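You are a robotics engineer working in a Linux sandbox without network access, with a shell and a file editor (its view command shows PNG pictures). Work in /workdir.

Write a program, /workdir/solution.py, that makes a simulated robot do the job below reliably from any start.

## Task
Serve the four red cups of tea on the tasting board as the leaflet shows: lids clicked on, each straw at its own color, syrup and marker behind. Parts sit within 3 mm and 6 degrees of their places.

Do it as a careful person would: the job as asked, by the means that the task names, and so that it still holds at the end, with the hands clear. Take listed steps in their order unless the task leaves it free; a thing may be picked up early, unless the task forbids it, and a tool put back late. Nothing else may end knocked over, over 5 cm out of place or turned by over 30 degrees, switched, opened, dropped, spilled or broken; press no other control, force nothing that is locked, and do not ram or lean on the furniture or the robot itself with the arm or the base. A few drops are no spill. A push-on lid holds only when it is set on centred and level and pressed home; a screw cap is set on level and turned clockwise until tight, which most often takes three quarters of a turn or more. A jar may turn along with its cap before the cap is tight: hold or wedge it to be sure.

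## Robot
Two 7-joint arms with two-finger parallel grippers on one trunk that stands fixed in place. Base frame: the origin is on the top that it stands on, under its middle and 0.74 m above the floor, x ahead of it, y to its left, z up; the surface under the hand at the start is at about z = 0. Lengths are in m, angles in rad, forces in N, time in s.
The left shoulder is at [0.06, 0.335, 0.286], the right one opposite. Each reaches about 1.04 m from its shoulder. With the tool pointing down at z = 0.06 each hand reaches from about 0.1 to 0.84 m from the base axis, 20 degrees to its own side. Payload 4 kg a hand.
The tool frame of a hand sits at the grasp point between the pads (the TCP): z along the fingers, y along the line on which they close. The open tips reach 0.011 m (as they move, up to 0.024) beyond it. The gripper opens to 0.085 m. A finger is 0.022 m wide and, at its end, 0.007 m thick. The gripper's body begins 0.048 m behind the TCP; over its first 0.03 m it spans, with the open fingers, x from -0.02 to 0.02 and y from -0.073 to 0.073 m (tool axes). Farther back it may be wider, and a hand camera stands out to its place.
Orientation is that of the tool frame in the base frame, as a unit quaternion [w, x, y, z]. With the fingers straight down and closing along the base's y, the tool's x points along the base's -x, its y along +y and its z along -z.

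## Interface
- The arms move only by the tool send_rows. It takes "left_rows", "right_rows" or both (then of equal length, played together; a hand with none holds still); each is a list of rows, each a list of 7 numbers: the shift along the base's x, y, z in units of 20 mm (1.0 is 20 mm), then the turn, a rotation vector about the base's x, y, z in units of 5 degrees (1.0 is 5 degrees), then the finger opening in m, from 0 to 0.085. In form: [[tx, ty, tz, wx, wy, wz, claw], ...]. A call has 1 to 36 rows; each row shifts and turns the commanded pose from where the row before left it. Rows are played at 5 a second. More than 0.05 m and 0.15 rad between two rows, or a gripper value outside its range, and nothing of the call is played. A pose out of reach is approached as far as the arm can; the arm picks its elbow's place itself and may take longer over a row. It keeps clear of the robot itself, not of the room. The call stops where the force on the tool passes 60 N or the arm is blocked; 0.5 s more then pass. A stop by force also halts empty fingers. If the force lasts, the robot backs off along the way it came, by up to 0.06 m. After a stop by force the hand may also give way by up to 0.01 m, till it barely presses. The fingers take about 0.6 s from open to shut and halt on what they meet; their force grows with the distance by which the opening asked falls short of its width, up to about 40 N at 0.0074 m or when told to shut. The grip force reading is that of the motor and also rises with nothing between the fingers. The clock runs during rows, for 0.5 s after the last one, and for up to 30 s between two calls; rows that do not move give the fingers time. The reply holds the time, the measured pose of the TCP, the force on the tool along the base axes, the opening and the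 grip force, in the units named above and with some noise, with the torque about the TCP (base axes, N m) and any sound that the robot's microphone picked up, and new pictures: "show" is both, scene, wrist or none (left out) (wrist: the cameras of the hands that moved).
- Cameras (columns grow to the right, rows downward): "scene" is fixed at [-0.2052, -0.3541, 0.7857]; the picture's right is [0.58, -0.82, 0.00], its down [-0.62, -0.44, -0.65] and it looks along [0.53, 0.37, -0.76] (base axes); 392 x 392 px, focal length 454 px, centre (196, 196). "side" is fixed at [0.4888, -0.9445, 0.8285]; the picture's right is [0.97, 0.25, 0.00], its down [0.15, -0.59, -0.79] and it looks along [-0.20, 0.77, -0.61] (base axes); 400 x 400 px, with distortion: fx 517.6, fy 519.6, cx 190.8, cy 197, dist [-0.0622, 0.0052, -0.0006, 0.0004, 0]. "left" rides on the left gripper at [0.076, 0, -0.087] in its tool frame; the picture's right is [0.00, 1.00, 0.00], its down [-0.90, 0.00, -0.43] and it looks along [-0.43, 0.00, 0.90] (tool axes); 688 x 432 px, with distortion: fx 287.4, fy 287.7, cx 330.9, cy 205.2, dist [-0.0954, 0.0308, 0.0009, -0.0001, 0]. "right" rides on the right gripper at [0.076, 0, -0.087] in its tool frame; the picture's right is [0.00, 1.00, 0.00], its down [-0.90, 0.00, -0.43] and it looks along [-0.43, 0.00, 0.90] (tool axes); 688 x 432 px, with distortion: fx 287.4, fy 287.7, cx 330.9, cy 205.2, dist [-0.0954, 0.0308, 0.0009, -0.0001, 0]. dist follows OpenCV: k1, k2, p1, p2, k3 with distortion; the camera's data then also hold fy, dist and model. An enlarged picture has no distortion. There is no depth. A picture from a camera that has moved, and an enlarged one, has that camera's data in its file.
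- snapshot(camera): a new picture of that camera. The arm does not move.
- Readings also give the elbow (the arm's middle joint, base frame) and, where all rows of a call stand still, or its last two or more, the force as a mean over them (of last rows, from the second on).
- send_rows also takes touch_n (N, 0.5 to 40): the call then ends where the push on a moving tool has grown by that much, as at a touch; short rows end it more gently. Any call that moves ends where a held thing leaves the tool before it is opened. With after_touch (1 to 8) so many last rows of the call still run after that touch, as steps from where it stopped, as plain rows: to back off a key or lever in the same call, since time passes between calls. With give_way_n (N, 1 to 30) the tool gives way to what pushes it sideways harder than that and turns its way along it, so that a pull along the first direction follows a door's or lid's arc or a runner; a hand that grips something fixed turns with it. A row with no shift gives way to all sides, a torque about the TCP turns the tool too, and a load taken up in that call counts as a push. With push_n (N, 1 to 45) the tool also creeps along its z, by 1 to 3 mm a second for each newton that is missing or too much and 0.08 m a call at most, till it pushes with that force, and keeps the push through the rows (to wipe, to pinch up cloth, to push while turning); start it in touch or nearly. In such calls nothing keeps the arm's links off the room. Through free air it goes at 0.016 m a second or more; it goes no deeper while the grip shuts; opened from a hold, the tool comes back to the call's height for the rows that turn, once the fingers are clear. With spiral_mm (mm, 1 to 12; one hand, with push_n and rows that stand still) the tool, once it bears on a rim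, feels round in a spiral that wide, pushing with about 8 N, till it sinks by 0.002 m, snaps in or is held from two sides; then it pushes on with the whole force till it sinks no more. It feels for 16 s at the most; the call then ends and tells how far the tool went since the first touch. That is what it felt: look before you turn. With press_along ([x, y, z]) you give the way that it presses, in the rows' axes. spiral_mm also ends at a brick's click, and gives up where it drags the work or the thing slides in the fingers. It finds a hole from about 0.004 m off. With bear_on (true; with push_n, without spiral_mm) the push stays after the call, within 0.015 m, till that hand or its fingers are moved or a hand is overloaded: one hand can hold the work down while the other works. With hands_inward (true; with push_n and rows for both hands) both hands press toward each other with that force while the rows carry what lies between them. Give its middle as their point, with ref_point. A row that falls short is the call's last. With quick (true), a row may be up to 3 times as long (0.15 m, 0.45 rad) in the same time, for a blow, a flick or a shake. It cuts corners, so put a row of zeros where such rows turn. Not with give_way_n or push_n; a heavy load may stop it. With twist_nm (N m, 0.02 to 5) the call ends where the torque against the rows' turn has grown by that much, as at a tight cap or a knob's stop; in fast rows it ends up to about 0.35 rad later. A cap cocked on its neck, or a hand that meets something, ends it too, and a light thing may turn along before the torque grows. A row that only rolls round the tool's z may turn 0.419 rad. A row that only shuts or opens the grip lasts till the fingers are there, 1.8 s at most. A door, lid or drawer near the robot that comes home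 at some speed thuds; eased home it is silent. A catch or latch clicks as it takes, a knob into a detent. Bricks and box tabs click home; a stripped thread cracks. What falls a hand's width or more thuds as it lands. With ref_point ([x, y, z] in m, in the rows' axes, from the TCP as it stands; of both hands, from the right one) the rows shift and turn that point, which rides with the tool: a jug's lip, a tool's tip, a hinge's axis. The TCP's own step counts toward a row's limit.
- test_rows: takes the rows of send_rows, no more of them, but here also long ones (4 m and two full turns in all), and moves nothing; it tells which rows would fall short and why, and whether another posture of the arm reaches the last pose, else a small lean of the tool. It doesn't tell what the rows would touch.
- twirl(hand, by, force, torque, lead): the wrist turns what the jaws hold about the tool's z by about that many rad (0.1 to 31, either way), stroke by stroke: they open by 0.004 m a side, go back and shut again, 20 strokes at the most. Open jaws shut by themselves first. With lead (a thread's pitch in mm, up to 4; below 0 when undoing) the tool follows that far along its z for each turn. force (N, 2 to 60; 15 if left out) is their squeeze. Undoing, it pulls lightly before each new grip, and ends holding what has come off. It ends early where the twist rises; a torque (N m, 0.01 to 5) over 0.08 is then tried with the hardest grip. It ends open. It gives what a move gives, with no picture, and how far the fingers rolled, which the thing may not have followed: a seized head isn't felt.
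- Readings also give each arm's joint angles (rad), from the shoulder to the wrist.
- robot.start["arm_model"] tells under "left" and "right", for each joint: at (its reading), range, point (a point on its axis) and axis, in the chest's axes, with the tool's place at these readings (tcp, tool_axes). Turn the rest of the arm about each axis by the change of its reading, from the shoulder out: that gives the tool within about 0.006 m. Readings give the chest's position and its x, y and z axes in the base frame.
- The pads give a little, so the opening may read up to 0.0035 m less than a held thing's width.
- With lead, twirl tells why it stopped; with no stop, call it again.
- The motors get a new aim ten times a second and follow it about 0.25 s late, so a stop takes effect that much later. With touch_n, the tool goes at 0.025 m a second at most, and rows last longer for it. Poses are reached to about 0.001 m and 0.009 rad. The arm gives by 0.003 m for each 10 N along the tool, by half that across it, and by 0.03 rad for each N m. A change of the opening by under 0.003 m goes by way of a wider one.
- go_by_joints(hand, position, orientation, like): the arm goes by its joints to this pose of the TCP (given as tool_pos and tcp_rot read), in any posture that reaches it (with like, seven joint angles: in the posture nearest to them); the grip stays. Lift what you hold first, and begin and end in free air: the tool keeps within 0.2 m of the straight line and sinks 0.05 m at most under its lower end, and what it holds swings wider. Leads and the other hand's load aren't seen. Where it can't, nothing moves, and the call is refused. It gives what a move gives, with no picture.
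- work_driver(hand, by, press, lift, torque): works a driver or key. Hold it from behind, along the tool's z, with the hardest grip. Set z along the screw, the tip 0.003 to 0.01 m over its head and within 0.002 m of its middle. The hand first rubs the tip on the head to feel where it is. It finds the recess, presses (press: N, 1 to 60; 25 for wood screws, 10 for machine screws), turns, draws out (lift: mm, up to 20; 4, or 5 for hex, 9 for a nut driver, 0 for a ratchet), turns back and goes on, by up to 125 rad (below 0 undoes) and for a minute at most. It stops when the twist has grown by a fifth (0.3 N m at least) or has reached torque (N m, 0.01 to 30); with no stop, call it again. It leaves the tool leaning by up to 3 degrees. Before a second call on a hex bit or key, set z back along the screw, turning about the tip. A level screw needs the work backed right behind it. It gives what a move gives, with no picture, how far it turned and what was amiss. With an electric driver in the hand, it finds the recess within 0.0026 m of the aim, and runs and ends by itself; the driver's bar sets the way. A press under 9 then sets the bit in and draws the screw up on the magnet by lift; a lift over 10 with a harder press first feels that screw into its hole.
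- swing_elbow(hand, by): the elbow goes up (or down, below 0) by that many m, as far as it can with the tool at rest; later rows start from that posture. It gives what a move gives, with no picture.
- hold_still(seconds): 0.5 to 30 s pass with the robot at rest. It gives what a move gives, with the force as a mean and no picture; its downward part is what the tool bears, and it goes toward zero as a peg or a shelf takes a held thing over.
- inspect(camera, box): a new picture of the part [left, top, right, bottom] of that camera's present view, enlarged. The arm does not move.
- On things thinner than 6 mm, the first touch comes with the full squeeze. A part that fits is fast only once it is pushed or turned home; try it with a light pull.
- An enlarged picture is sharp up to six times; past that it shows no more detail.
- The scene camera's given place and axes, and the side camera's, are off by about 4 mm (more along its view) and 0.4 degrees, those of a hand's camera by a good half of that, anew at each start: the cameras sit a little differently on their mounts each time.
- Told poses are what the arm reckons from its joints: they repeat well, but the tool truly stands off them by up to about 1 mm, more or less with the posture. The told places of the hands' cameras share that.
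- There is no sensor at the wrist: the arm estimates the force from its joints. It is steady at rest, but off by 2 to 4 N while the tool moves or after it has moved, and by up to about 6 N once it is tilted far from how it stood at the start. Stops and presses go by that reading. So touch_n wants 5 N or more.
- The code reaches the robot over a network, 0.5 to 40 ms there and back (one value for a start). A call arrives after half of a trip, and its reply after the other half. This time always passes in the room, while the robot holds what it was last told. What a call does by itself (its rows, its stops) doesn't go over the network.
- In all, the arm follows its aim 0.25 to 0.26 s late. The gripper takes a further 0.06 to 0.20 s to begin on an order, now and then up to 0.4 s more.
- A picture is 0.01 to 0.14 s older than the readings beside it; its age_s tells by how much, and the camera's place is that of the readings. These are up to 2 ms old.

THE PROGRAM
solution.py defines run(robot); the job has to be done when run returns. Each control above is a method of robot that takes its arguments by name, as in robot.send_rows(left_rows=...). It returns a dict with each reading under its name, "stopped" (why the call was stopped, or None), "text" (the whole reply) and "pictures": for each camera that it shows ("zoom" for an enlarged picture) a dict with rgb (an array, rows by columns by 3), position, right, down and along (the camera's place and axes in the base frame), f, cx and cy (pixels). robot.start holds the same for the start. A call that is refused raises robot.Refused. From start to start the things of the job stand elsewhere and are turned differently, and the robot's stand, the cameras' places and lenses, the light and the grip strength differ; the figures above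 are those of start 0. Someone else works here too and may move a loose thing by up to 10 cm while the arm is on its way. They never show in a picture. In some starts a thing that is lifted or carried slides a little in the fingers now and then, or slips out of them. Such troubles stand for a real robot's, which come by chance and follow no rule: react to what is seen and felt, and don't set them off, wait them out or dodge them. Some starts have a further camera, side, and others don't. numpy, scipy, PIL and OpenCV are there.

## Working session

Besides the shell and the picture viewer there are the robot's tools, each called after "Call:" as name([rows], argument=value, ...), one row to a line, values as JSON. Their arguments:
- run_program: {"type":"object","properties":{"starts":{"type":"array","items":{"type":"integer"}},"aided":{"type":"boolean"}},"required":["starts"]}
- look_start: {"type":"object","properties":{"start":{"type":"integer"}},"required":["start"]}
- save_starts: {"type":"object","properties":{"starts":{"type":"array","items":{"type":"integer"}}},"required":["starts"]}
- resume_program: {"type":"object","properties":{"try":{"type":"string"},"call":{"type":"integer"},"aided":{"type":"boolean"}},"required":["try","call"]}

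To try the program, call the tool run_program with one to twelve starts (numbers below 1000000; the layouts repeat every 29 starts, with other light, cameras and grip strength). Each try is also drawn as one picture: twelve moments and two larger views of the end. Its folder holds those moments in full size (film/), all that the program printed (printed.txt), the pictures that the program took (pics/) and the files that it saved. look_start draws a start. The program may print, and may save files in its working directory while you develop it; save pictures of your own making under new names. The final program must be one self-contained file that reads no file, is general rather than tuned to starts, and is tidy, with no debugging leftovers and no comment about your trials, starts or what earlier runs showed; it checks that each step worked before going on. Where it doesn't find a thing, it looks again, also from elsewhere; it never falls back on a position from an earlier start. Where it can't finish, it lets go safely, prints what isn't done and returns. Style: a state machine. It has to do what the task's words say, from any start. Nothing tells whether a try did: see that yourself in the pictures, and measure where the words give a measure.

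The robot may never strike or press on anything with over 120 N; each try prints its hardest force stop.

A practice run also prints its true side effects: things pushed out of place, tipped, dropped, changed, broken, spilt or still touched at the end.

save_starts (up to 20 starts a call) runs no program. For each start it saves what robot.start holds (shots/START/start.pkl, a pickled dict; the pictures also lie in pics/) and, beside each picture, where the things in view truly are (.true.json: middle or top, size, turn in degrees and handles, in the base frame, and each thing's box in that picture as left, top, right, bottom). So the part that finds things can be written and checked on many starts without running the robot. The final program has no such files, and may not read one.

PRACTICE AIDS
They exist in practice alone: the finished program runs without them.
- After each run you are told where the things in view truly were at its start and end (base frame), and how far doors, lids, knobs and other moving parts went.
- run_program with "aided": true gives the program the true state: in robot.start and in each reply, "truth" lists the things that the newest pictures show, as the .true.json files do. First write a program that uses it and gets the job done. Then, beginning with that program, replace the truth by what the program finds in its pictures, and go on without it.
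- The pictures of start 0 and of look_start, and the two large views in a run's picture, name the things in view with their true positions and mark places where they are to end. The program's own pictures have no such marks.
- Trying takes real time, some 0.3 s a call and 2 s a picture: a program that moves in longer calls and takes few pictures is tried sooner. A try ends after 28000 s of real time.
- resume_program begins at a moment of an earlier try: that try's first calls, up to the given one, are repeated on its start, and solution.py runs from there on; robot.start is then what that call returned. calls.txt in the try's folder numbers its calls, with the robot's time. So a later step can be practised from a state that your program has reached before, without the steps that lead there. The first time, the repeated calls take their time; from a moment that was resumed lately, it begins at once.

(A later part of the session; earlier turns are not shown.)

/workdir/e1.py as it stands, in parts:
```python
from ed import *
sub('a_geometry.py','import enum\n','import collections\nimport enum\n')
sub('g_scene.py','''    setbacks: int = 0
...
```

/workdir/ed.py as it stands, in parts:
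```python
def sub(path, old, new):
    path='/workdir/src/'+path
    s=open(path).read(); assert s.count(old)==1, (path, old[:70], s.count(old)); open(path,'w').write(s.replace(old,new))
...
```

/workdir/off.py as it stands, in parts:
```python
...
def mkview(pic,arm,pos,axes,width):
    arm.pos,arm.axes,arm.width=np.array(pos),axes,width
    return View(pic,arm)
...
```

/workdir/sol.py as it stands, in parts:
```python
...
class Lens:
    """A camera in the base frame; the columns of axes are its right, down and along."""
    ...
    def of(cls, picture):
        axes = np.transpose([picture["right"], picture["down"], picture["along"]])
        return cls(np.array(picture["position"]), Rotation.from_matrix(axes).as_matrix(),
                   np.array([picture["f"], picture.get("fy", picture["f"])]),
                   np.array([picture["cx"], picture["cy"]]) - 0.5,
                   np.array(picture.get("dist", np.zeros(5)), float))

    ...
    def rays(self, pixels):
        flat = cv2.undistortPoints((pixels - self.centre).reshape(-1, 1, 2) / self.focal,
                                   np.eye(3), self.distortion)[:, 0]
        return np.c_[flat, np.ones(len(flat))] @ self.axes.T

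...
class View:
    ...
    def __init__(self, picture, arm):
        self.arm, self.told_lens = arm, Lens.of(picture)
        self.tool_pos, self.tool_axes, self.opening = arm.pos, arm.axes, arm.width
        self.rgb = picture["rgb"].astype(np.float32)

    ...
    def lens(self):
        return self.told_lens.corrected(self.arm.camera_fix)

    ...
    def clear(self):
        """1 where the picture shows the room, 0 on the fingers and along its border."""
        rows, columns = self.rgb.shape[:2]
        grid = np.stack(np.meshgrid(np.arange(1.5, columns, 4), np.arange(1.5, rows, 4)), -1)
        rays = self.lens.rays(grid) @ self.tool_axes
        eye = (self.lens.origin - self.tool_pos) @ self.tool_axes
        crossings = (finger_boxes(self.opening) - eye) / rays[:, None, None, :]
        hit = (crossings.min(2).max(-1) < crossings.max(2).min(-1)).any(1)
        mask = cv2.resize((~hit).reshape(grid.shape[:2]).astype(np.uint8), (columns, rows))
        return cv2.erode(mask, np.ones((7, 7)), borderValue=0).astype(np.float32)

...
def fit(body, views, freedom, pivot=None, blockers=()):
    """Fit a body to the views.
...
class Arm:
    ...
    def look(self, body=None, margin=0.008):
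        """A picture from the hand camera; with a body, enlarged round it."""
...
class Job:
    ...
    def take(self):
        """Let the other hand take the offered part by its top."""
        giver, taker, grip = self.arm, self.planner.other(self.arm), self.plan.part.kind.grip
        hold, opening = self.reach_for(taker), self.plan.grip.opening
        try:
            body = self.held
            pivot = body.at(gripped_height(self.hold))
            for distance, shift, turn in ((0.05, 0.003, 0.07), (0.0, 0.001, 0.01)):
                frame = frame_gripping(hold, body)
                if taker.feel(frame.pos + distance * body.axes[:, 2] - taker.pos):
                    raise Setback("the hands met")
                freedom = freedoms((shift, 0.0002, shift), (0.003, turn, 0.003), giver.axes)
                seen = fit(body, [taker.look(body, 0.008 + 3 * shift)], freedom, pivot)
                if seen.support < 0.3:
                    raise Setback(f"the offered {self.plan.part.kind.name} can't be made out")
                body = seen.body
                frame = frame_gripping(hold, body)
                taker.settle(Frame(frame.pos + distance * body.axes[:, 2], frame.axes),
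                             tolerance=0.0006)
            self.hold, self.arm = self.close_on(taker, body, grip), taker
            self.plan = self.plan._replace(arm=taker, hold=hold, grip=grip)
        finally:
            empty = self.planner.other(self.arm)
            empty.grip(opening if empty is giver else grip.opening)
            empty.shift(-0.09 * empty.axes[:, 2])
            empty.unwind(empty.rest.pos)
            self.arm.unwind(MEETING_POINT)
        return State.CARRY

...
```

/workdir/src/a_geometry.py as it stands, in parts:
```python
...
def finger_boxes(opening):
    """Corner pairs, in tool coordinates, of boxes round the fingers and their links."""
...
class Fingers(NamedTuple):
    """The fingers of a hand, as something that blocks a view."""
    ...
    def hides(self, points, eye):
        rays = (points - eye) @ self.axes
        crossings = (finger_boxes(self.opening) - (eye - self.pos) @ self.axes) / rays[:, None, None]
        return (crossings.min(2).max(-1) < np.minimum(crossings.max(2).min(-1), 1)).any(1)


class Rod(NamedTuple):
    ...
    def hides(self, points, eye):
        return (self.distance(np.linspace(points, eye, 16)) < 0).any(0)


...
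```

View /workdir/a.png

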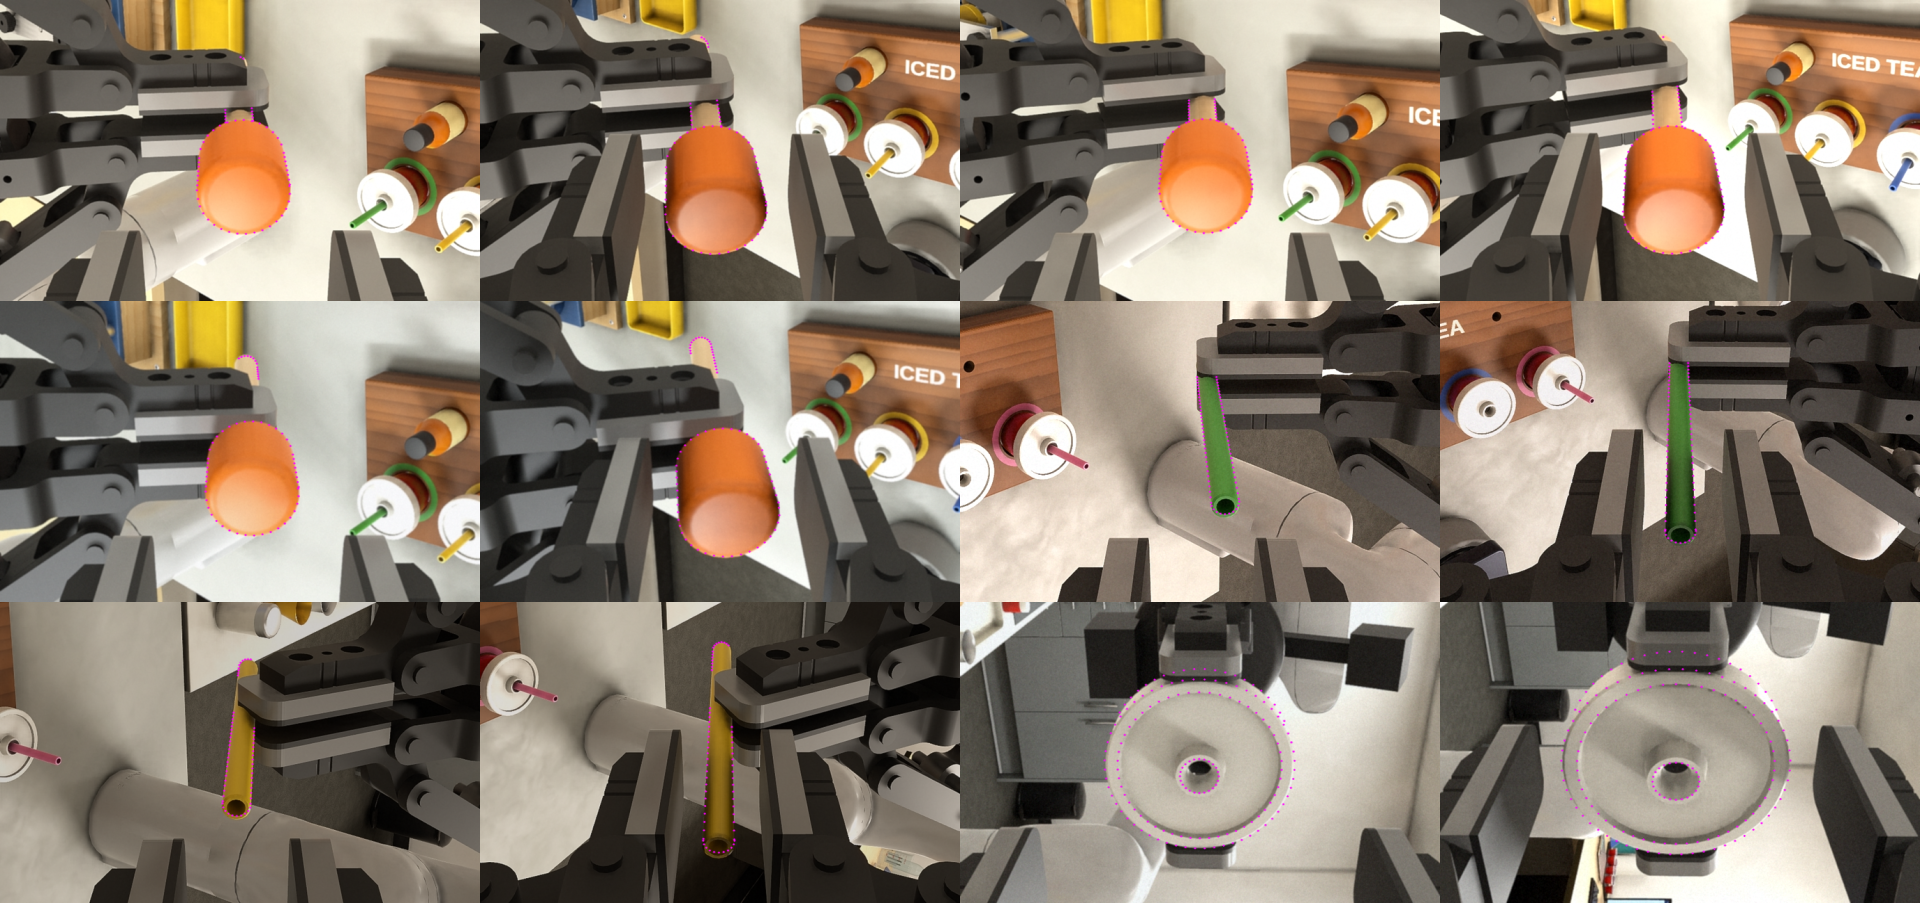

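```bash
cd /workdir && cat src/e_search.py src/g_scene.py
```

```text
# ---------------------------------------------------------------------------------------------
# Searching the table: pictures are redrawn as seen from straight above
# ---------------------------------------------------------------------------------------------

CELL = 0.002
PLAN = np.stack(np.meshgrid(np.arange(-0.14, 0.62, CELL), np.arange(-0.8, 0.62, CELL), [0.0],
                            indexing="ij"), -1)[:, :, 0].astype(np.float32)
CUP_IN_RACK, STICK_IN_HOLDER = 0.025, 0.007


def from_above(view, image, z):
    """A picture, or a map of it, as it would lie on the level plane at this height."""
    return sample(image, view.lens.project(PLAN + z * UP))


def circle_kernel(radius):
    ticks = np.arange(-math.ceil(radius / CELL) - 1, math.ceil(radius / CELL) + 2) * CELL
    x, y = np.meshgrid(ticks, ticks)
    weights = np.maximum(1 - np.abs(np.hypot(x, y) - radius) / CELL, 0)
    return weights / weights.sum(), np.arctan2(y, x)


def circle_mean(plan, radius):
    return cv2.filter2D(plan, -1, circle_kernel(radius)[0])


def circle_edge(plan, radius):
    """How much of the circle round each cell runs along an edge."""
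    dx, dy = cv2.Sobel(plan, -1, 1, 0) / 4, cv2.Sobel(plan, -1, 0, 1) / 4
    power = dx * dx + dy * dy + 12 ** 2
    weights, angle = circle_kernel(radius)
    return (cv2.filter2D((dx * dx - dy * dy) / power, -1, weights * np.cos(2 * angle))
            + cv2.filter2D(2 * dx * dy / power, -1, weights * np.sin(2 * angle)))


def ring_likeness(view, z):
    """A likeness is a map of how well the thing would show, standing there at this height."""
    tint = from_above(view, view.colours.max(2), z)
    return circle_mean(tint, 0.024) - circle_mean(tint, 0.033)


def cup_likeness(view, z):
    white = from_above(view, view.smoothed(0.5).min(2), z + 0.046)
    red = from_above(view, view.tint(-5, 10, 0.6), z + 0.046)
    return ((circle_edge(white, 0.0255) + circle_edge(white, 0.0205)) / 2
            * (ramp(circle_mean(red, 0.03), 0.0, 0.15) if z == CUP_IN_RACK else 1))


def lid_likeness(view, z):
    grey = view.smoothed(0.5).mean(2)
    top, boss = from_above(view, grey, z + 0.007), from_above(view, grey, z + 0.0105)
    hole = 1 - circle_mean(boss, 0.001) / (circle_mean(boss, 0.013) + 1)
    plain = 1 - ramp(circle_mean(from_above(view, view.hsv[..., 1], z + 0.007), 0.015), 0.15, 0.3)
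    return (circle_edge(top, 0.027) + np.clip(ndimage.maximum_filter(hole, 3), 0, 0.4)) * plain


def straw_likeness(view, z):
    """One channel for each colour."""
    column = np.stack([from_above(view, view.colours, z + h) for h in np.linspace(0.029, 0.091, 5)])
    column = 0.5 * (column.mean(0) + column.min(0))
    return column - circle_mean(column, 0.008)


def marker_likeness(view, z):
    orange = view.tint(12, 30, 0.75)
    top, neck = (from_above(view, orange, z + height) for height in (0.099, 0.081))
    return (np.minimum(circle_mean(top, 0.007), circle_mean(neck, 0.007))
            - circle_mean(top, 0.017))


def bottle_likeness(view, z):
    brown = view.tint(12, 36, 0.6)
    cap = from_above(view, (1 - ramp(view.hsv[..., 2], 0.3, 0.5)) * (1 - brown), z + 0.075)
    shoulder = from_above(view, brown, z + 0.053)
    return (circle_mean(cap, 0.005)
            * ramp(circle_mean(shoulder, 0.012) - circle_mean(shoulder, 0.026), 0.0, 0.5))


def combined(likeness, views, z, height=0.0):
    """The mean of a likeness over the views that show a thing of this height in each cell."""
    total = weights = 0
    for view in views:
        shown = cv2.blur(from_above(view, view.clear, z + 0.7 * height), (17, 17))
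        distance2 = np.sum((PLAN + (z + 0.7 * height) * UP - view.lens.origin) ** 2, 2)
        weight = (ramp(shown, 0.7, 1.0) * 0.1 / distance2)[..., None]
        total, weights = total + weight * np.atleast_3d(likeness(view, z)), weights + weight
    return (total / np.maximum(weights, 0.1)).astype(np.float32)


def cell_of(point):
    return tuple(np.round((point - PLAN[0, 0])[:2] / CELL).astype(int))


def peaks(scores, count, least):
    """The best places on a map, at least 2 cm apart."""
    tops = np.argwhere((scores == ndimage.maximum_filter(scores, 21)) & (scores > least))
    tops = sorted(tops, key=lambda top: -scores[tuple(top)])
    return [PLAN[i, j].astype(float) for i, j in tops[:count]]


def bottle_paint(views, body):
    """How well one of the views shows brown glass with a pale label where the body is."""
    def shown(view, tint, heights):
        return view.mean_at(view.tint(*tint), body.wall(heights, view.lens.origin))

    return max(math.sqrt(shown(view, (10, 38, 0.5), [0.018, 0.05, 0.055])
                         * shown(view, (38, 75, 0.2), [0.029, 0.035, 0.041])) for view in views)


def colours_at(views, points):
    """How much of each of the four colours the views show at these points."""
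    return dict(zip(HUES, sum(view.mean_at(view.colours, points) for view in views)))


# ---------------------------------------------------------------------------------------------
# Finding a part that has fallen and may lie in any way
# ---------------------------------------------------------------------------------------------

def standing_out(image, sigma):
    return np.maximum(image - cv2.GaussianBlur(image, (0, 0), sigma), 0)


class Mark(NamedTuple):
    """A map of a picture, and where on a part it should be high: up the axis, and out from it."""
    image: np.ndarray
    heights: tuple
    radius: float = 0.0


def square(side):
    return np.ones((2 * round(side / 2) + 1,) * 2)


def lid_marks(view, mm, _):
    """The dark hole in a pale disc; mm is the size of a millimetre in the picture."""
    grey = cv2.GaussianBlur(view.hsv[..., 2], (0, 0), 1.2 * mm)
    dot = 1 - grey / (cv2.morphologyEx(grey, cv2.MORPH_CLOSE, square(12 * mm)) + 0.01)
    plain = 1 - ramp(cv2.blur(view.hsv[..., 1] * view.hsv[..., 2], square(18 * mm).shape), 0.1, 0.2)
    return [Mark(cv2.dilate(ramp(dot, 0.0, 0.4), square(2.5 * mm)) * plain, (0.0095,))]


def straw_marks(view, mm, colour):
    """A streak of the colour, and the glare on it."""
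    streak = ramp(standing_out(view.colours[..., list(HUES).index(colour)], 7 * mm), 0.0, 0.4)
    glare = view.clipped * cv2.dilate(streak, square(5 * mm))
    return [Mark(np.maximum(streak, glare), tuple(np.linspace(0.004, 0.091, 9)))]


def bottle_marks(view, *_):
    """A pale label on brown glass, and a dark cap."""
    brown, light = view.tint(12, 36, 0.6), ramp(view.hsv[..., 2], 0.3, 0.5)
    label = np.maximum(view.tint(36, 75, 0.14) * light, 0.5 * view.clipped)
    return [Mark(label, (0.03, 0.039), 0.013),
            Mark(brown, (0.012, 0.052), 0.012), Mark((1 - light) * (1 - brown), (0.07,))]


def marker_marks(view, mm, _):
    """An orange head on a wooden stem; glare turns the one yellow and the other white."""
    head = np.maximum(view.tint(12, 30, 0.75), view.clipped * view.tint(12, 55, 0.4))
    return [Mark(standing_out(head, 20 * mm), (0.084, 0.094)),
            Mark(np.maximum(view.tint(20, 50, 0.2), 0.5 * view.clipped), (0.01, 0.035, 0.06))]


def axes_facing(directions, toward):
    """Axes with these directions as their last, and their first turned toward a point of view."""
    beside = unit(np.cross(directions, toward))
    return np.stack([np.cross(beside, directions), beside, directions], -1)


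class Sweep:
    """Tries out a great many poses of a shape against some views, and breeds the best."""

    def __init__(self, shape, views, marks):
        self.shape, self.views, self.marks = shape, views, marks
        self.anchor = np.mean(marks[0][0].heights)
        outlines = (Body(shape, np.zeros(3)).outline(np.array([1.0, 0.0, z])) for z in (-0.7, 0.7))
        self.outlines = np.stack([rows[np.linspace(0, len(rows) - 1, 48).astype(int)]
                                  for rows in outlines])
        self.outlines[:, :, 0] -= self.anchor * UP

    def seeds(self, centre, reach, blocks):
        """The points near the centre, outside the blocks, where the views show the first mark."""
        ticks = np.arange(-reach, reach, 0.003)
        plane = np.stack(np.meshgrid(ticks + centre[0], ticks + centre[1], [0.0]), -1)[:, :, 0]
        points, scores = [], []
        for z in np.arange(max(centre[2] - reach, 0.003), min(centre[2] + reach, 0.13), 0.004):
            layer, marked, shown = plane + z * UP, 0, 0
            for view, marks in zip(self.views, self.marks):
                pixels = view.lens.project(layer)
                clear = sample(view.clear, pixels)
                marked, shown = marked + clear * sample(marks[0].image, pixels), shown + clear
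            points.append(layer.reshape(-1, 3))
            scores.append((marked / (shown + 1)).ravel())
        best = np.concatenate(points)[np.argsort(-np.concatenate(scores))[:6000]]
        free = np.min([block.distance(best) for block in blocks], 0) > 0
        return best[np.argsort(~free, kind="stable")[:500]]

    def paint(self, points, directions):
        """For each view, how well the marks show along an axis with its anchor at the points."""
        def shown(lens, mark):
            facing = axes_facing(directions, lens.origin - points)[..., 0]
            spots = ((points + mark.radius * facing)[:, None]
                     + np.subtract(mark.heights, self.anchor)[:, None] * directions[:, None])
            return sample(mark.image, lens.project(spots)).mean(1)

        return [np.prod([shown(view.lens, mark) for mark in marks], 0) ** (1 / len(marks))
                for view, marks in zip(self.views, self.marks)]

    def paint_on(self, body):
        """How well the marks show on a body, in the best view that has it in sight."""
        anchor = body.at(self.anchor)[None]
        return np.max(np.multiply(self.paint(anchor, body.axes[None, :, 2]),
                                  [view.shows(anchor, TRUNK) for view in self.views]))

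    def scores(self, points, directions, blur):
        """How well the shape shows with its anchor at the points and its axis in the directions."""
        total = weights = 0
        for view, paint in zip(self.views, self.paint(points, directions)):
            lens = view.lens
            toward = lens.origin - points
            outline = self.outlines[(np.sum(directions * toward, 1) > 0).astype(int)]
            axes = axes_facing(directions, toward).transpose(0, 2, 1)
            pixels, aside, outside = (
                lens.project(points[:, None] + (outline[:, :, 0] + step) @ axes)
                for step in (0, 0.001 * outline[:, :, 1], 0.001 * outline[:, :, 2]))
            normals = unit((aside - pixels)[..., ::-1] * (1, -1))
            normals *= np.sign(np.sum(normals * (outside - pixels), -1))[..., None]
            edges = view.edges_at(pixels, normals, outline[:, :, 3],
                                  blur * view.pixels_per_metre(points.mean(0)))
            shown = view.shows(points)
            total = total + shown * (0.5 * paint + edges.mean(1))
            weights = weights + shown
        return total / (weights + 1)

    def best(self, seeds, count):
        """The likeliest bodies that have their anchor near one of the seeds."""
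        random, lever = np.random.default_rng(0), max(self.shape.height / 2, self.shape.radius)
        points = random.choice(seeds, 30000)
        directions = unit(random.normal(size=points.shape))
        for spread, kinds in ((1.0, 100), (0.6, 40), (0.35, 20), (0.2, count)):
            order = np.argsort(-self.scores(points, directions, 0.002 * spread))
            cells = np.round(np.c_[points / 0.02, directions / 0.5])[order]
            chosen = order[np.sort(np.unique(cells, axis=0, return_index=True)[1])[:kinds]]
            parents = points[chosen], directions[chosen]
            points, directions = (np.repeat(values, 8000 // kinds, 0) for values in parents)
            shift, turn = random.normal(size=(2, *points.shape)) * spread
            along = np.sum(shift * directions, 1, keepdims=True) * directions
            points = points + 0.002 * shift + 0.05 * self.shape.height * along
            directions = unit(directions + 0.003 / lever * turn)
        return [Body(self.shape, point - self.anchor * axis, axes_facing(axis, (1, 0.1, 0.01)))
                for point, axis in zip(*parents)]


# ---------------------------------------------------------------------------------------------
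# What is known about the table
# ---------------------------------------------------------------------------------------------

@dataclass(frozen=True, eq=False)
class Kind:
    """How a kind of part is found, gripped and seated.  Heights are those of its foot."""
    name: str
    shape: Shape
    likeness: Callable
    grips: tuple                # by its top, the usual one first
    rest: float                 # where it waits
    entry: float                # above the foot of its target as the two meet
    home: float                 # above the foot of its target when it is seated
    marks: Callable = None      # how it is found when it has fallen over
    lying_grip: Grip = None

    @property
    def grip(self):
        return self.grips[0]

    @property
    def stands_alone(self):
        return self.rest != STICK_IN_HOLDER

    def hold(self, grip, slant, height=None, depth=0.0):
        """The part in tool coordinates; it stands upright when the hand's pitch is this slant."""
        skew = math.remainder(slant, math.pi / 2)
        inward, axes = Pose(UP, 0.0, skew).axes[2], Pose(UP, 0.0, slant).axes.T
        off_centre = np.clip(PAD_HALF_WIDTH * math.sin(skew), -0.005, 0.005)
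        corner_drop = (PAD_HALF_WIDTH - abs(off_centre)) * abs(math.sin(skew))
        gripped = (-off_centre, 0, tip_reach(grip.width)) + (depth - corner_drop) * inward
        return Body(self.shape, gripped - (height or grip.heights[0]) * axes[:, 2], axes)


SEATING_PITCHES = (0.0, 0.15, 0.3, 0.42, 0.52)
ALL_PITCHES = (*SEATING_PITCHES, -0.42, -0.55)      # leaning back, a hand gets close to its stand
LYING_PITCHES = (-0.25, 0.0, 0.25, 0.45)

CUPS = Kind(
    "cup", CUP, cup_likeness, rest=CUP_IN_RACK, entry=0.0, home=-0.0125,
    grips=(Grip(0.062, 0.047, 0.044, ALL_PITCHES, (0.032,)),))
LIDS = Kind(
    "lid", LID, lid_likeness, rest=0.0, entry=0.047, home=0.042, marks=lid_marks,
    grips=(Grip(0.066, 0.054, 0.047, ALL_PITCHES, (0.002,)),
           Grip(0.024, 0.0134, 0.007, (0.0,), (0.0085,))),
    lying_grip=Grip(0.063, 0.054, 0.047, LYING_PITCHES, (0.0045,), (0.006, 0.003)))
STRAWS = Kind(
    "straw", STRAW, straw_likeness, rest=STICK_IN_HOLDER, entry=0.013, home=-0.038,
    marks=straw_marks, grips=(Grip(0.018, 0.006, 0.001, SEATING_PITCHES, (0.0705,)),),
    lying_grip=Grip(0.012, 0.006, 0.001, LYING_PITCHES, tuple(np.linspace(0.009, 0.086, 12)),
                    (0.007, 0.003)))
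SYRUP = Kind(
    "syrup bottle", BOTTLE, bottle_likeness, rest=0.0, entry=0.0, home=-0.018, marks=bottle_marks,
    grips=(Grip(0.042, 0.028, 0.021, ALL_PITCHES, (0.04,)),),
< truncated lines 309-366 >
...          for view in views:
                pixels = view.lens.project(cells + z * UP)
                shown = sample(view.clear, pixels) > 0.99
                seen = seen + shown
                plain = plain + shown * (sample(view.hsv[..., 1], pixels) < 0.27)
            filled &= (seen > 1) & (plain < 0.2 * seen)
            points.append(cells[ndimage.binary_opening(filled)] + z * UP)
        self.tree = spatial.cKDTree(np.concatenate(points))

    def distance(self, points):
        return self.tree.query(points, distance_upper_bound=0.05)[0] - 0.005

    def could_touch(self, point, reach):
        return self.tree.query(point)[0] < reach + 0.1


@dataclass
class Leaflets:
    """The room that the leaflets may take up; they lean back from a line along the rack."""
    front: np.ndarray
    back: np.ndarray
    top = 0.27

    def ahead(self, points):
        return (self.front - points) @ self.back + 0.7 * points[:, 2]

    def behind(self, body):
        """They can't be where this body stands."""
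        depth = np.max(-self.ahead(body.surface())) + 0.004
        return replace(self, front=self.front + max(depth, 0) * self.back)

    def distance(self, points):
        return np.maximum(np.maximum(0.82 * self.ahead(points), points[:, 2] - self.top), 0)

    def could_touch(self, point, reach):
        return self.distance(point[None])[0] < reach


@dataclass
class Walls:
    """Walls may stand anywhere beyond these limits."""
    right: float
    left: float
    back: float
    top = math.inf

    def distance(self, points):
        x, y, _ = points.T
        return np.min([y - self.right, self.left - y, self.back - x], 0)

    def could_touch(self, point, reach):
        return self.distance(point[None])[0] < reach


def row_block(parts, top, half_size):
    """The stand of a row of parts."""
    feet = np.array([part.body.foot for part in parts])
    along = np.linalg.svd(feet - feet.mean(0))[2][0]
    across = math.remainder(bearing(along) + math.pi / 2, math.pi)
    return Block(feet.mean(0), top, 0.0, half_size, across)


class Scene:
    """The board, the parts and what stands round them."""

    def __init__(self):
        self.board = self.leaflets = self.clutter = None
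        self.stands, self.parts, self.lost, self.seats = [], [], [], []

    @property
    def board_block(self):
        return Block(self.board.carry(np.array([0.026, 0.0, 0.0])), BOARD_TOP, 0.0, (0.07, 0.155),
                     bearing(self.board.axes[:, 0]))

    def blocks(self, *without):
        return [*self.stands, *(part.block for part in self.parts if part not in without),
                *([self.board_block] if self.board else [])]

    def obstacles(self, *without):
        if self.clutter is None:
            return [replace(TABLE, top=0.14)]
        leaflets = self.leaflets
        for part in without:
            leaflets = leaflets.behind(part.body)
        sides = [part.body.middle[1] + margin for part in self.parts + self.lost
                 for margin in (-0.14, 0.14)]
        walls = Walls(min(-0.7, *sides), max(0.7, *sides), leaflets.front[0] + 0.22)
        return [*self.blocks(*without), self.clutter, leaflets, walls]

    def blockers(self, *without):
        """Whatever may hide an edge from a camera."""
        return [*TRUNK, *self.blocks(*self.parts),
                *(part.body for part in self.parts if part not in without)]

    def target(self, seat):
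        """What the seat's part goes onto or into."""
        if seat.below:
            return seat.below.part.body
        return seat.hole.carried(self.board.foot, self.board.axes)

    def free_parts(self, kind):
        seated = [seat.part for seat in self.seats]
        return [part for part in self.parts if part.kind is kind and part not in seated]

    def lose(self, part):
        """Strike a part off the stock and its seat, to be searched for."""
        if part not in self.lost:
            self.parts.remove(part)
            self.lost.append(part)
        for seat in self.seats:
            if seat.part is part:
                seat.part = None

    def riders(self, board):
        """Where the seated parts would be with the board at this place."""
        return {seat.part: seat.part.body.relative_to(self.board.foot, self.board.axes)
                .carried(board.foot, board.axes) for seat in self.seats if seat.part}

    def fit_board(self, guess, views, held):
        return fit(guess, views, freedoms((0.002, 0.002, 0.0007), (0, 0, 0.012)),
                   blockers=[*self.riders(guess).values(), *([held] if held else [])])

    def track_board(self, views, held=None):
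        """Find the board, first where it was.  What is on it moves along.  False if not seen."""
        for guess in itertools.chain([self.board] if self.board else [], self.board_guesses(views)):
            seen = self.fit_board(guess, views, held)
            if seen.support > 0.5:
                board = replace(seen.body, foot=at_height(seen.body.foot, BOARD_TOP))
                for part, body in self.riders(board).items():
                    part.body = body
                self.board = board
                return True
        return False

    @staticmethod
    def board_guesses(views):
        """The likeliest places for a row of four rings."""
        scores = combined(ring_likeness, views, BOARD_TOP)[..., 0]
        spots, rings = np.c_[RING_SPOTS, np.zeros(4)], peaks(scores, 10, 0.1)
        guesses = [Body(BOARD, at_height(ring - axes @ spot, BOARD_TOP), axes)
                   for axes in turned(np.outer(np.arange(-0.9, 0.9, 0.02), UP))
                   for ring in rings for spot in spots]

        def merit(guess):
            cells = (guess.carry(spots) - PLAN[0, 0])[:, :2] / CELL
            return np.sqrt(ndimage.map_coordinates(scores, cells.T, order=1).clip(0)).sum()

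        yield from sorted(guesses, key=merit, reverse=True)[:2]

    def calibrate(self, arm, views):
        """Find how the camera sits on the hand from views of the board."""
        edges = []
        for view in views:
            seen = fit(self.board, [view], freedoms((0.003, 0.003, 0.002), (0.004, 0.004, 0.01)))
            if seen.support > 0.7:
                edges.append(Edges(seen.body, view))
                edges[-1].snap(0.0006)
        if len(edges) < 2:
            return False
        scales = np.r_[0.0015, 0.0015, 0.002, [0.004] * 3, 0.005, 0.005, 0.0004, 0.001, 0.001, 0.02,
                       [0.00025] * 3 * len(edges)]

        def misses(parameters):
            fix, twist, slack = np.split(parameters * scales, [6, 12])
            return np.concatenate([
                e.misses(self.board.moved(twist + np.r_[shift, 0, 0, 0], self.board.foot),
                         e.view.told_lens.corrected(fix))
                for e, shift in zip(edges, slack.reshape(-1, 3))])

        parameters = solve(misses, np.zeros(len(scales)))
        arm.camera_fix = (parameters * scales)[:6]
        return np.abs(parameters[12:]).max() < 5

    def sight(self, part, views, leeway, hidden=()):
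        """Fit a part near where it is thought to be, in the nearest three of the views."""
        body, blockers = part.body, [*self.blockers(part), *hidden]
        if len(views) > 3:
            views = [view for view in views if view.shows(body.middle[None]).all()]
        views = sorted(views, key=lambda view: np.linalg.norm(view.lens.origin - body.middle))[:3]
        tilt = 0.02 if body.lean > 0.04 else 0.0
        freedom = np.r_[freedoms((leeway, leeway, 0.0007)),
                        freedoms((0, 0, 0), (tilt, tilt, 0), body.axes)]
        return fit(body, views, freedom, body.middle, blockers)

    def shows_seated(self, seat, views):
        """Whether the views show a part upright and at the right height where it was seated."""
        part = seat.part
        seen = fit(part.body, views, freedoms((0.0015, 0.0015, 0.001), (0.03, 0.03, 0)),
                   blockers=self.blockers(part))
        seated = (seen.support > 0.38 and seen.body.lean < 0.1
                  and np.abs(seen.body.foot - part.body.foot).max() < 0.0055)
        if seated:
            part.body = seen.body
        return seated

    def check_colour(self, straw, view):
        """Whether a close view bears out a straw's label; if not, two straws swap labels."""
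        colours = colours_at([view], np.linspace(straw.body.at(0.03), straw.body.at(0.09), 12))
        label, seen = straw.label, max(colours, key=colours.get)
        if colours[seen] < colours[label] + 0.2:
            return True
        for other in self.free_parts(STRAWS):
            if other.label == seen:
                other.label = label
        straw.label = seen
        return False

    def standing(self, kind, views, count, z, near=None):
        """Parts of a kind that stand upright at this height, the clearest first.

        Yellow straws come last, since a green one blurs with the wood into yellow.
        """
        scores = combined(kind.likeness, views, z, kind.shape.height)
        if near is not None:
            scores[np.linalg.norm(PLAN - at_height(near, 0.0), axis=2) > 0.26] = 0
        found = []
        for channel, label in enumerate(HUES if kind is STRAWS else [None]):
            layer, fits = scores[..., channel], []
            known = [part.body.foot for part in self.parts + found if part.kind is kind]
            spots = [spot for spot in peaks(layer, count + 8, 0.1)
                     if all(apart(spot, foot) > 0.02 for foot in known)]
            for spot in spots[:count + 3]:
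                part = Part(kind, Body(kind.shape, at_height(spot, z)), label)
                holder = [Block(spot, z + 0.021, 0.02)] if z == STICK_IN_HOLDER else []
                part.body, support = self.sight(part, views, 0.004, holder)
                if (support > 0.33 and layer[cell_of(spot)] > 0.4 * layer.max()
                        and (kind is not SYRUP or bottle_paint(views, part.body) > 0.3)):
                    fits.append((support + layer[cell_of(spot)], part))
            found += [part for _, part in sorted(fits, key=lambda pair: -pair[0])[:count]]
        return found

    def sightings(self, part, views, centre, reach, hints):
        """Fits for a lost part near the centre, the clearest first and one for each place.

        They start from the hints and, if the part can fall over, from a sweep of all attitudes.
        """
        kind, bodies = part.kind, list(hints)
        sweep = kind.marks and Sweep(kind.shape, views, [
            kind.marks(view, view.pixels_per_metre(centre) / 1000, part.label) for view in views])
        if sweep:
            bodies += sweep.best(sweep.seeds(centre, reach, self.blocks()), 6)
        if kind is LIDS:
            bodies += [body.flipped() for body in bodies]
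        fits = [fit(body, views, freedoms((0.001, 0.001, 0.002), (0.03, 0.03, 0), body.axes),
                    body.middle, self.blockers()) for body in bodies]
        if sweep:
            fits = [Fit(body, support * min(sweep.paint_on(body) / 0.4, 1))
                    for body, support in fits]
        places = [other.body.middle for other in self.parts if other.kind is kind]
        solids = [TABLE, self.board_block, *(other.body for other in self.parts)]
        for seen in sorted(fits, key=lambda seen: -seen.support):
            if (all(np.linalg.norm(seen.body.middle - place) > 0.015 for place in places)
                    and not any(solid.contains(seen.body.middle) for solid in solids)):
                places.append(seen.body.middle)
                yield seen

    def guesses(self, part, views, centre):
        """Where a lost part seems to stand or lie."""
        heights = () if part.kind is STRAWS else {part.kind.rest, 0.0, 0.035}
        hints = [new.body for z in heights for new in self.standing(part.kind, views, 2, z, centre)]
        fits = list(self.sightings(part, views, centre, 0.2, hints)) if views else []
        return [seen.body for seen in fits[:3] if seen.support > 0.25]

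    def confirm(self, part, guess, views):
        """Take a lost part back into stock if close views show it near the guess."""
        if len(views) < 2:
            return False
        seen = next(self.sightings(part, views, guess.middle, 0.05, [guess]), None)
        if not seen or seen.support < 0.44 + np.linalg.norm(seen.body.middle - guess.middle):
            return False
        part.body, part.astray = seen.body, True
        if part.kind is STRAWS and part.body.lean > math.pi / 2:
            part.body = part.body.flipped()
        if part.body.lean < 0.04:
            part.body = Body(part.kind.shape, part.body.middle - part.kind.shape.height / 2 * UP)
        self.parts.append(part)
        return True

    def take_stock(self, views):
        """Find all parts and their surroundings.  Returns the kinds of which some are missing."""
        self.parts = []
        found = {kind: self.standing(kind, views, count, kind.rest)
                 for kind, count in ((CUPS, 4), (LIDS, 4), (SYRUP, 1), (MARKERS, 1))}
        found[STRAWS] = [part for marker in found[MARKERS]
                         for part in self.standing(STRAWS, views, 1, STRAWS.rest, marker.body.foot)]
        missing = [kind for kind in LEAFLET_ORDER
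                   if len(found[kind]) < (1 if kind in (SYRUP, MARKERS) else 4)]
        self.parts = [part for kind in LEAFLET_ORDER for part in found[kind]]
        if CUPS in missing or STRAWS in missing:
            return missing
        for index, cup in enumerate(sorted(found[CUPS], key=lambda part: -part.body.foot[1])):
            cup.label = index
        rack = row_block(found[CUPS], 0.038, (0.044, 0.16))
        holder = row_block(found[STRAWS] + found[MARKERS], 0.028, (0.023, 0.09))
        self.stands = [rack, holder]
        self.leaflets = Leaflets(rack.centre + 0.045 * level(rack.yaw), level(rack.yaw))
        self.clutter = Clutter(views, self.blocks())
        self.lay_out_seats(views)
        return missing

    def lay_out_seats(self, views):
        def hole(shape, spot):
            return Body(shape, np.array([*spot, 0.0]))

        self.seats = [Seat("the syrup bottle", SYRUP, hole=hole(BIG_HOLE, BIG_HOLE_SPOT)),
                      Seat("the marker", MARKERS, hole=hole(SMALL_HOLE, SMALL_HOLE_SPOT))]
        paint = np.array([0.024 * level(angle) for angle in np.arange(0, math.tau, 0.3)])
        rings = [colours_at(views, self.board.carry(paint + (*spot, 0.0))) for spot in RING_SPOTS]
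        colours = max(itertools.permutations(HUES),
                      key=lambda order: sum(ring[colour] for ring, colour in zip(rings, order)))
        for index, (spot, colour) in enumerate(zip(RING_SPOTS, colours)):
            cup = Seat(f"the cup at {colour}", CUPS, index, hole=hole(RING, spot))
            lid = Seat(f"the lid at {colour}", LIDS, below=cup)
            self.seats += [cup, lid, Seat(f"the {colour} straw", STRAWS, colour, below=lid)]
```

```bash
cd /workdir && cat > e2.py <<'EOF'
from ed import *
sub('a_geometry.py', '''        rays = (points - eye) @ self.axes
        crossings = (finger_boxes(self.opening) - (eye - self.pos) @ self.axes) / rays[:, None, None]
''', '''        rays, eye = (points - eye) @ self.axes, (eye - self.pos) @ self.axes
        crossings = (finger_boxes(self.opening) - eye) / rays[:, None, None]
''')
sub('b_pictures.py', '''        self.arm, self.told_lens = arm, Lens.of(picture)
        self.tool_pos, self.tool_axes, self.opening = arm.pos, arm.axes, arm.width
''', '''        self.arm, self.told_lens, self.fingers = arm, Lens.of(picture), arm.fingers
''')
sub('b_pictures.py', '''        rays = self.lens.rays(grid) @ self.tool_axes
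        eye = (self.lens.origin - self.tool_pos) @ self.tool_axes
        crossings = (finger_boxes(self.opening) - eye) / rays[:, None, None, :]
        hit = (crossings.min(2).max(-1) < crossings.max(2).min(-1)).any(1)
''', '''        hit = self.fingers.hides(self.lens.origin + self.lens.rays(grid), self.lens.origin)
''')
sub('f_arm.py', '''    @property
    def askew(self):''', '''    @property
    def fingers(self):
        return Fingers(self.pos, self.axes, self.width)

    @property
    def askew(self):''')
sub('k_job.py', '''                seen = fit(body, [taker.look(body, 0.008 + 3 * shift)], freedom, pivot)
''', '''                view = taker.look(body, 0.008 + 3 * shift)
                seen = fit(body, [view], freedom, pivot, [giver.fingers])
''')
EOF
python3 e2.py && sed -i 's/arm.pos,arm.axes,arm.width=np.array(pos),axes,width/arm.pos,arm.axes,arm.width=np.array(pos),axes,width; arm.fingers=Fingers(arm.pos,axes,width)/' off.py && ./build.sh src/z_debug.py && python3 t35.py 053_start117 052_start103; grep -n "tool_axes\|tool_pos\|view.opening" src/*.py | head; awk 'length>100' sol.py; cat sm.sh fin.py
```

```text
053_start117 marker 99 old 0.39 -3.8 [ 0.  -1.5 -0.7] new 0.82 1.4 [ 0.2 -1.9 -0.9]
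053_start117 marker 100 old 0.39 -4.6 [ 0.  -1.5 -0.1] new 0.84 1.3 [ 0.4 -2.3 -0.5]
053_start117 marker 111 old 0.46 -2.5 [ 0.1 -1.5 -1.8] new 0.91 0.6 [ 0.2 -1.9 -2. ]
053_start117 marker 112 old 0.44 -2.8 [ 0.1 -1.5 -0.8] new 0.86 0.5 [ 0.2 -2.  -1.3]
052_start103 straw 91 old 0.72 -2.1 [-0.  -5.4  2.6] new 0.83 -2.1 [-0.  -5.4  2.6]
052_start103 straw 92 old 0.67 -2.0 [-0.1 -5.3  2.8] new 0.83 -1.9 [-0.1 -5.2  2.8]
src/f_arm.py:26:        self.pos = np.array(reply[f"{self.side}_tool_pos"])
src/z_debug.py:28:                L(f"   #{_G['n']} {sd[0]} {len(rows)}r", _mm(rep[sd + '_tool_pos']), 'F', rep[sd + '_contact_force'], 'w', rep[sd + '_width'], rep[sd + '_grip_force'], 'el', round(rep[sd + '_elbow'][2], 2), np.round(rep[sd + '_joint angles'], 2).tolist() if len(rows) > 9 else '', {x: k[x] for x in k if 'rows' not in x} or '', ' | '.join(extra).replace('the force on the tool changed by as much as was asked', 'TOUCH').replace("; the commanded pose now lies on the row's line as far along as the tool got", '')[:200])
src/z_debug.py:30:                sd = k['hand']; L(f"   #{_G['n']} {name}", k.get('by', ''), _mm(rep[sd + '_tool_pos']), 'el', rep[sd + '_elbow'], np.round(rep[sd + '_joint angles'], 2).tolist(), ' | '.join(extra)[:200])
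#!/bin/bash
# sm.sh RUN : the recovery story of a run
grep -E "NOPLAN|DROP|SET_DOWN|sight|OFFER|TAKE|NUDGE|!!|REFUSED|Traceback|Error|APPROACH.*lean (0\.[1-9]|[1-9])|leant|limit" runs/$1/log.txt | grep -v "not done\|sight 0.2\|held thing left" | tr -d ',' | sed -E 's/  */ /g; s/; the commanded pose.*//; s/stopped in row [0-9]+ \([a-z]+ hand\)://' | cut -c1-${2:-150}
# fin.py RUN... : the review pictures of runs, cropped round the board
from off import *
import sys
ims=[];names=[]
for run in sys.argv[1:]:
    D=Dump(run); ns=[i for i,v in enumerate(D.d['views']) if v['state']=='review'][-4:]
    seats=[f for f in D.fits if f[0]=='review']
    if not seats: print(run,'no review'); continue
    pts=np.array([f[3]+(0,0,z) for f in seats for z in (0.0,0.08)])
    best=None
    for n in ns[::-1]:
        v=D.view(n); p=v.lens.project(pts); sh=v.shows(pts).mean()
        sc=sh+0.0005*np.ptp(p,axis=0).max()+0.3*np.hypot(*(v.lens.origin-pts.mean(0))[:2])
        if best is None or sc>best[0]: best=(sc,v,p)
    _,v,p=best; c=(p.min(0)+p.max(0))/2; s=int(np.ptp(p,axis=0).max()*1.25)+30
    im=cv2.getRectSubPix(v.rgb.astype(np.uint8),(s,s),(float(c[0]),float(c[1])))
    ims.append(cv2.resize(im,(400,400),interpolation=cv2.INTER_CUBIC)); names.append(run)
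sheet(ims,'a.png',4,1.0,names)
```

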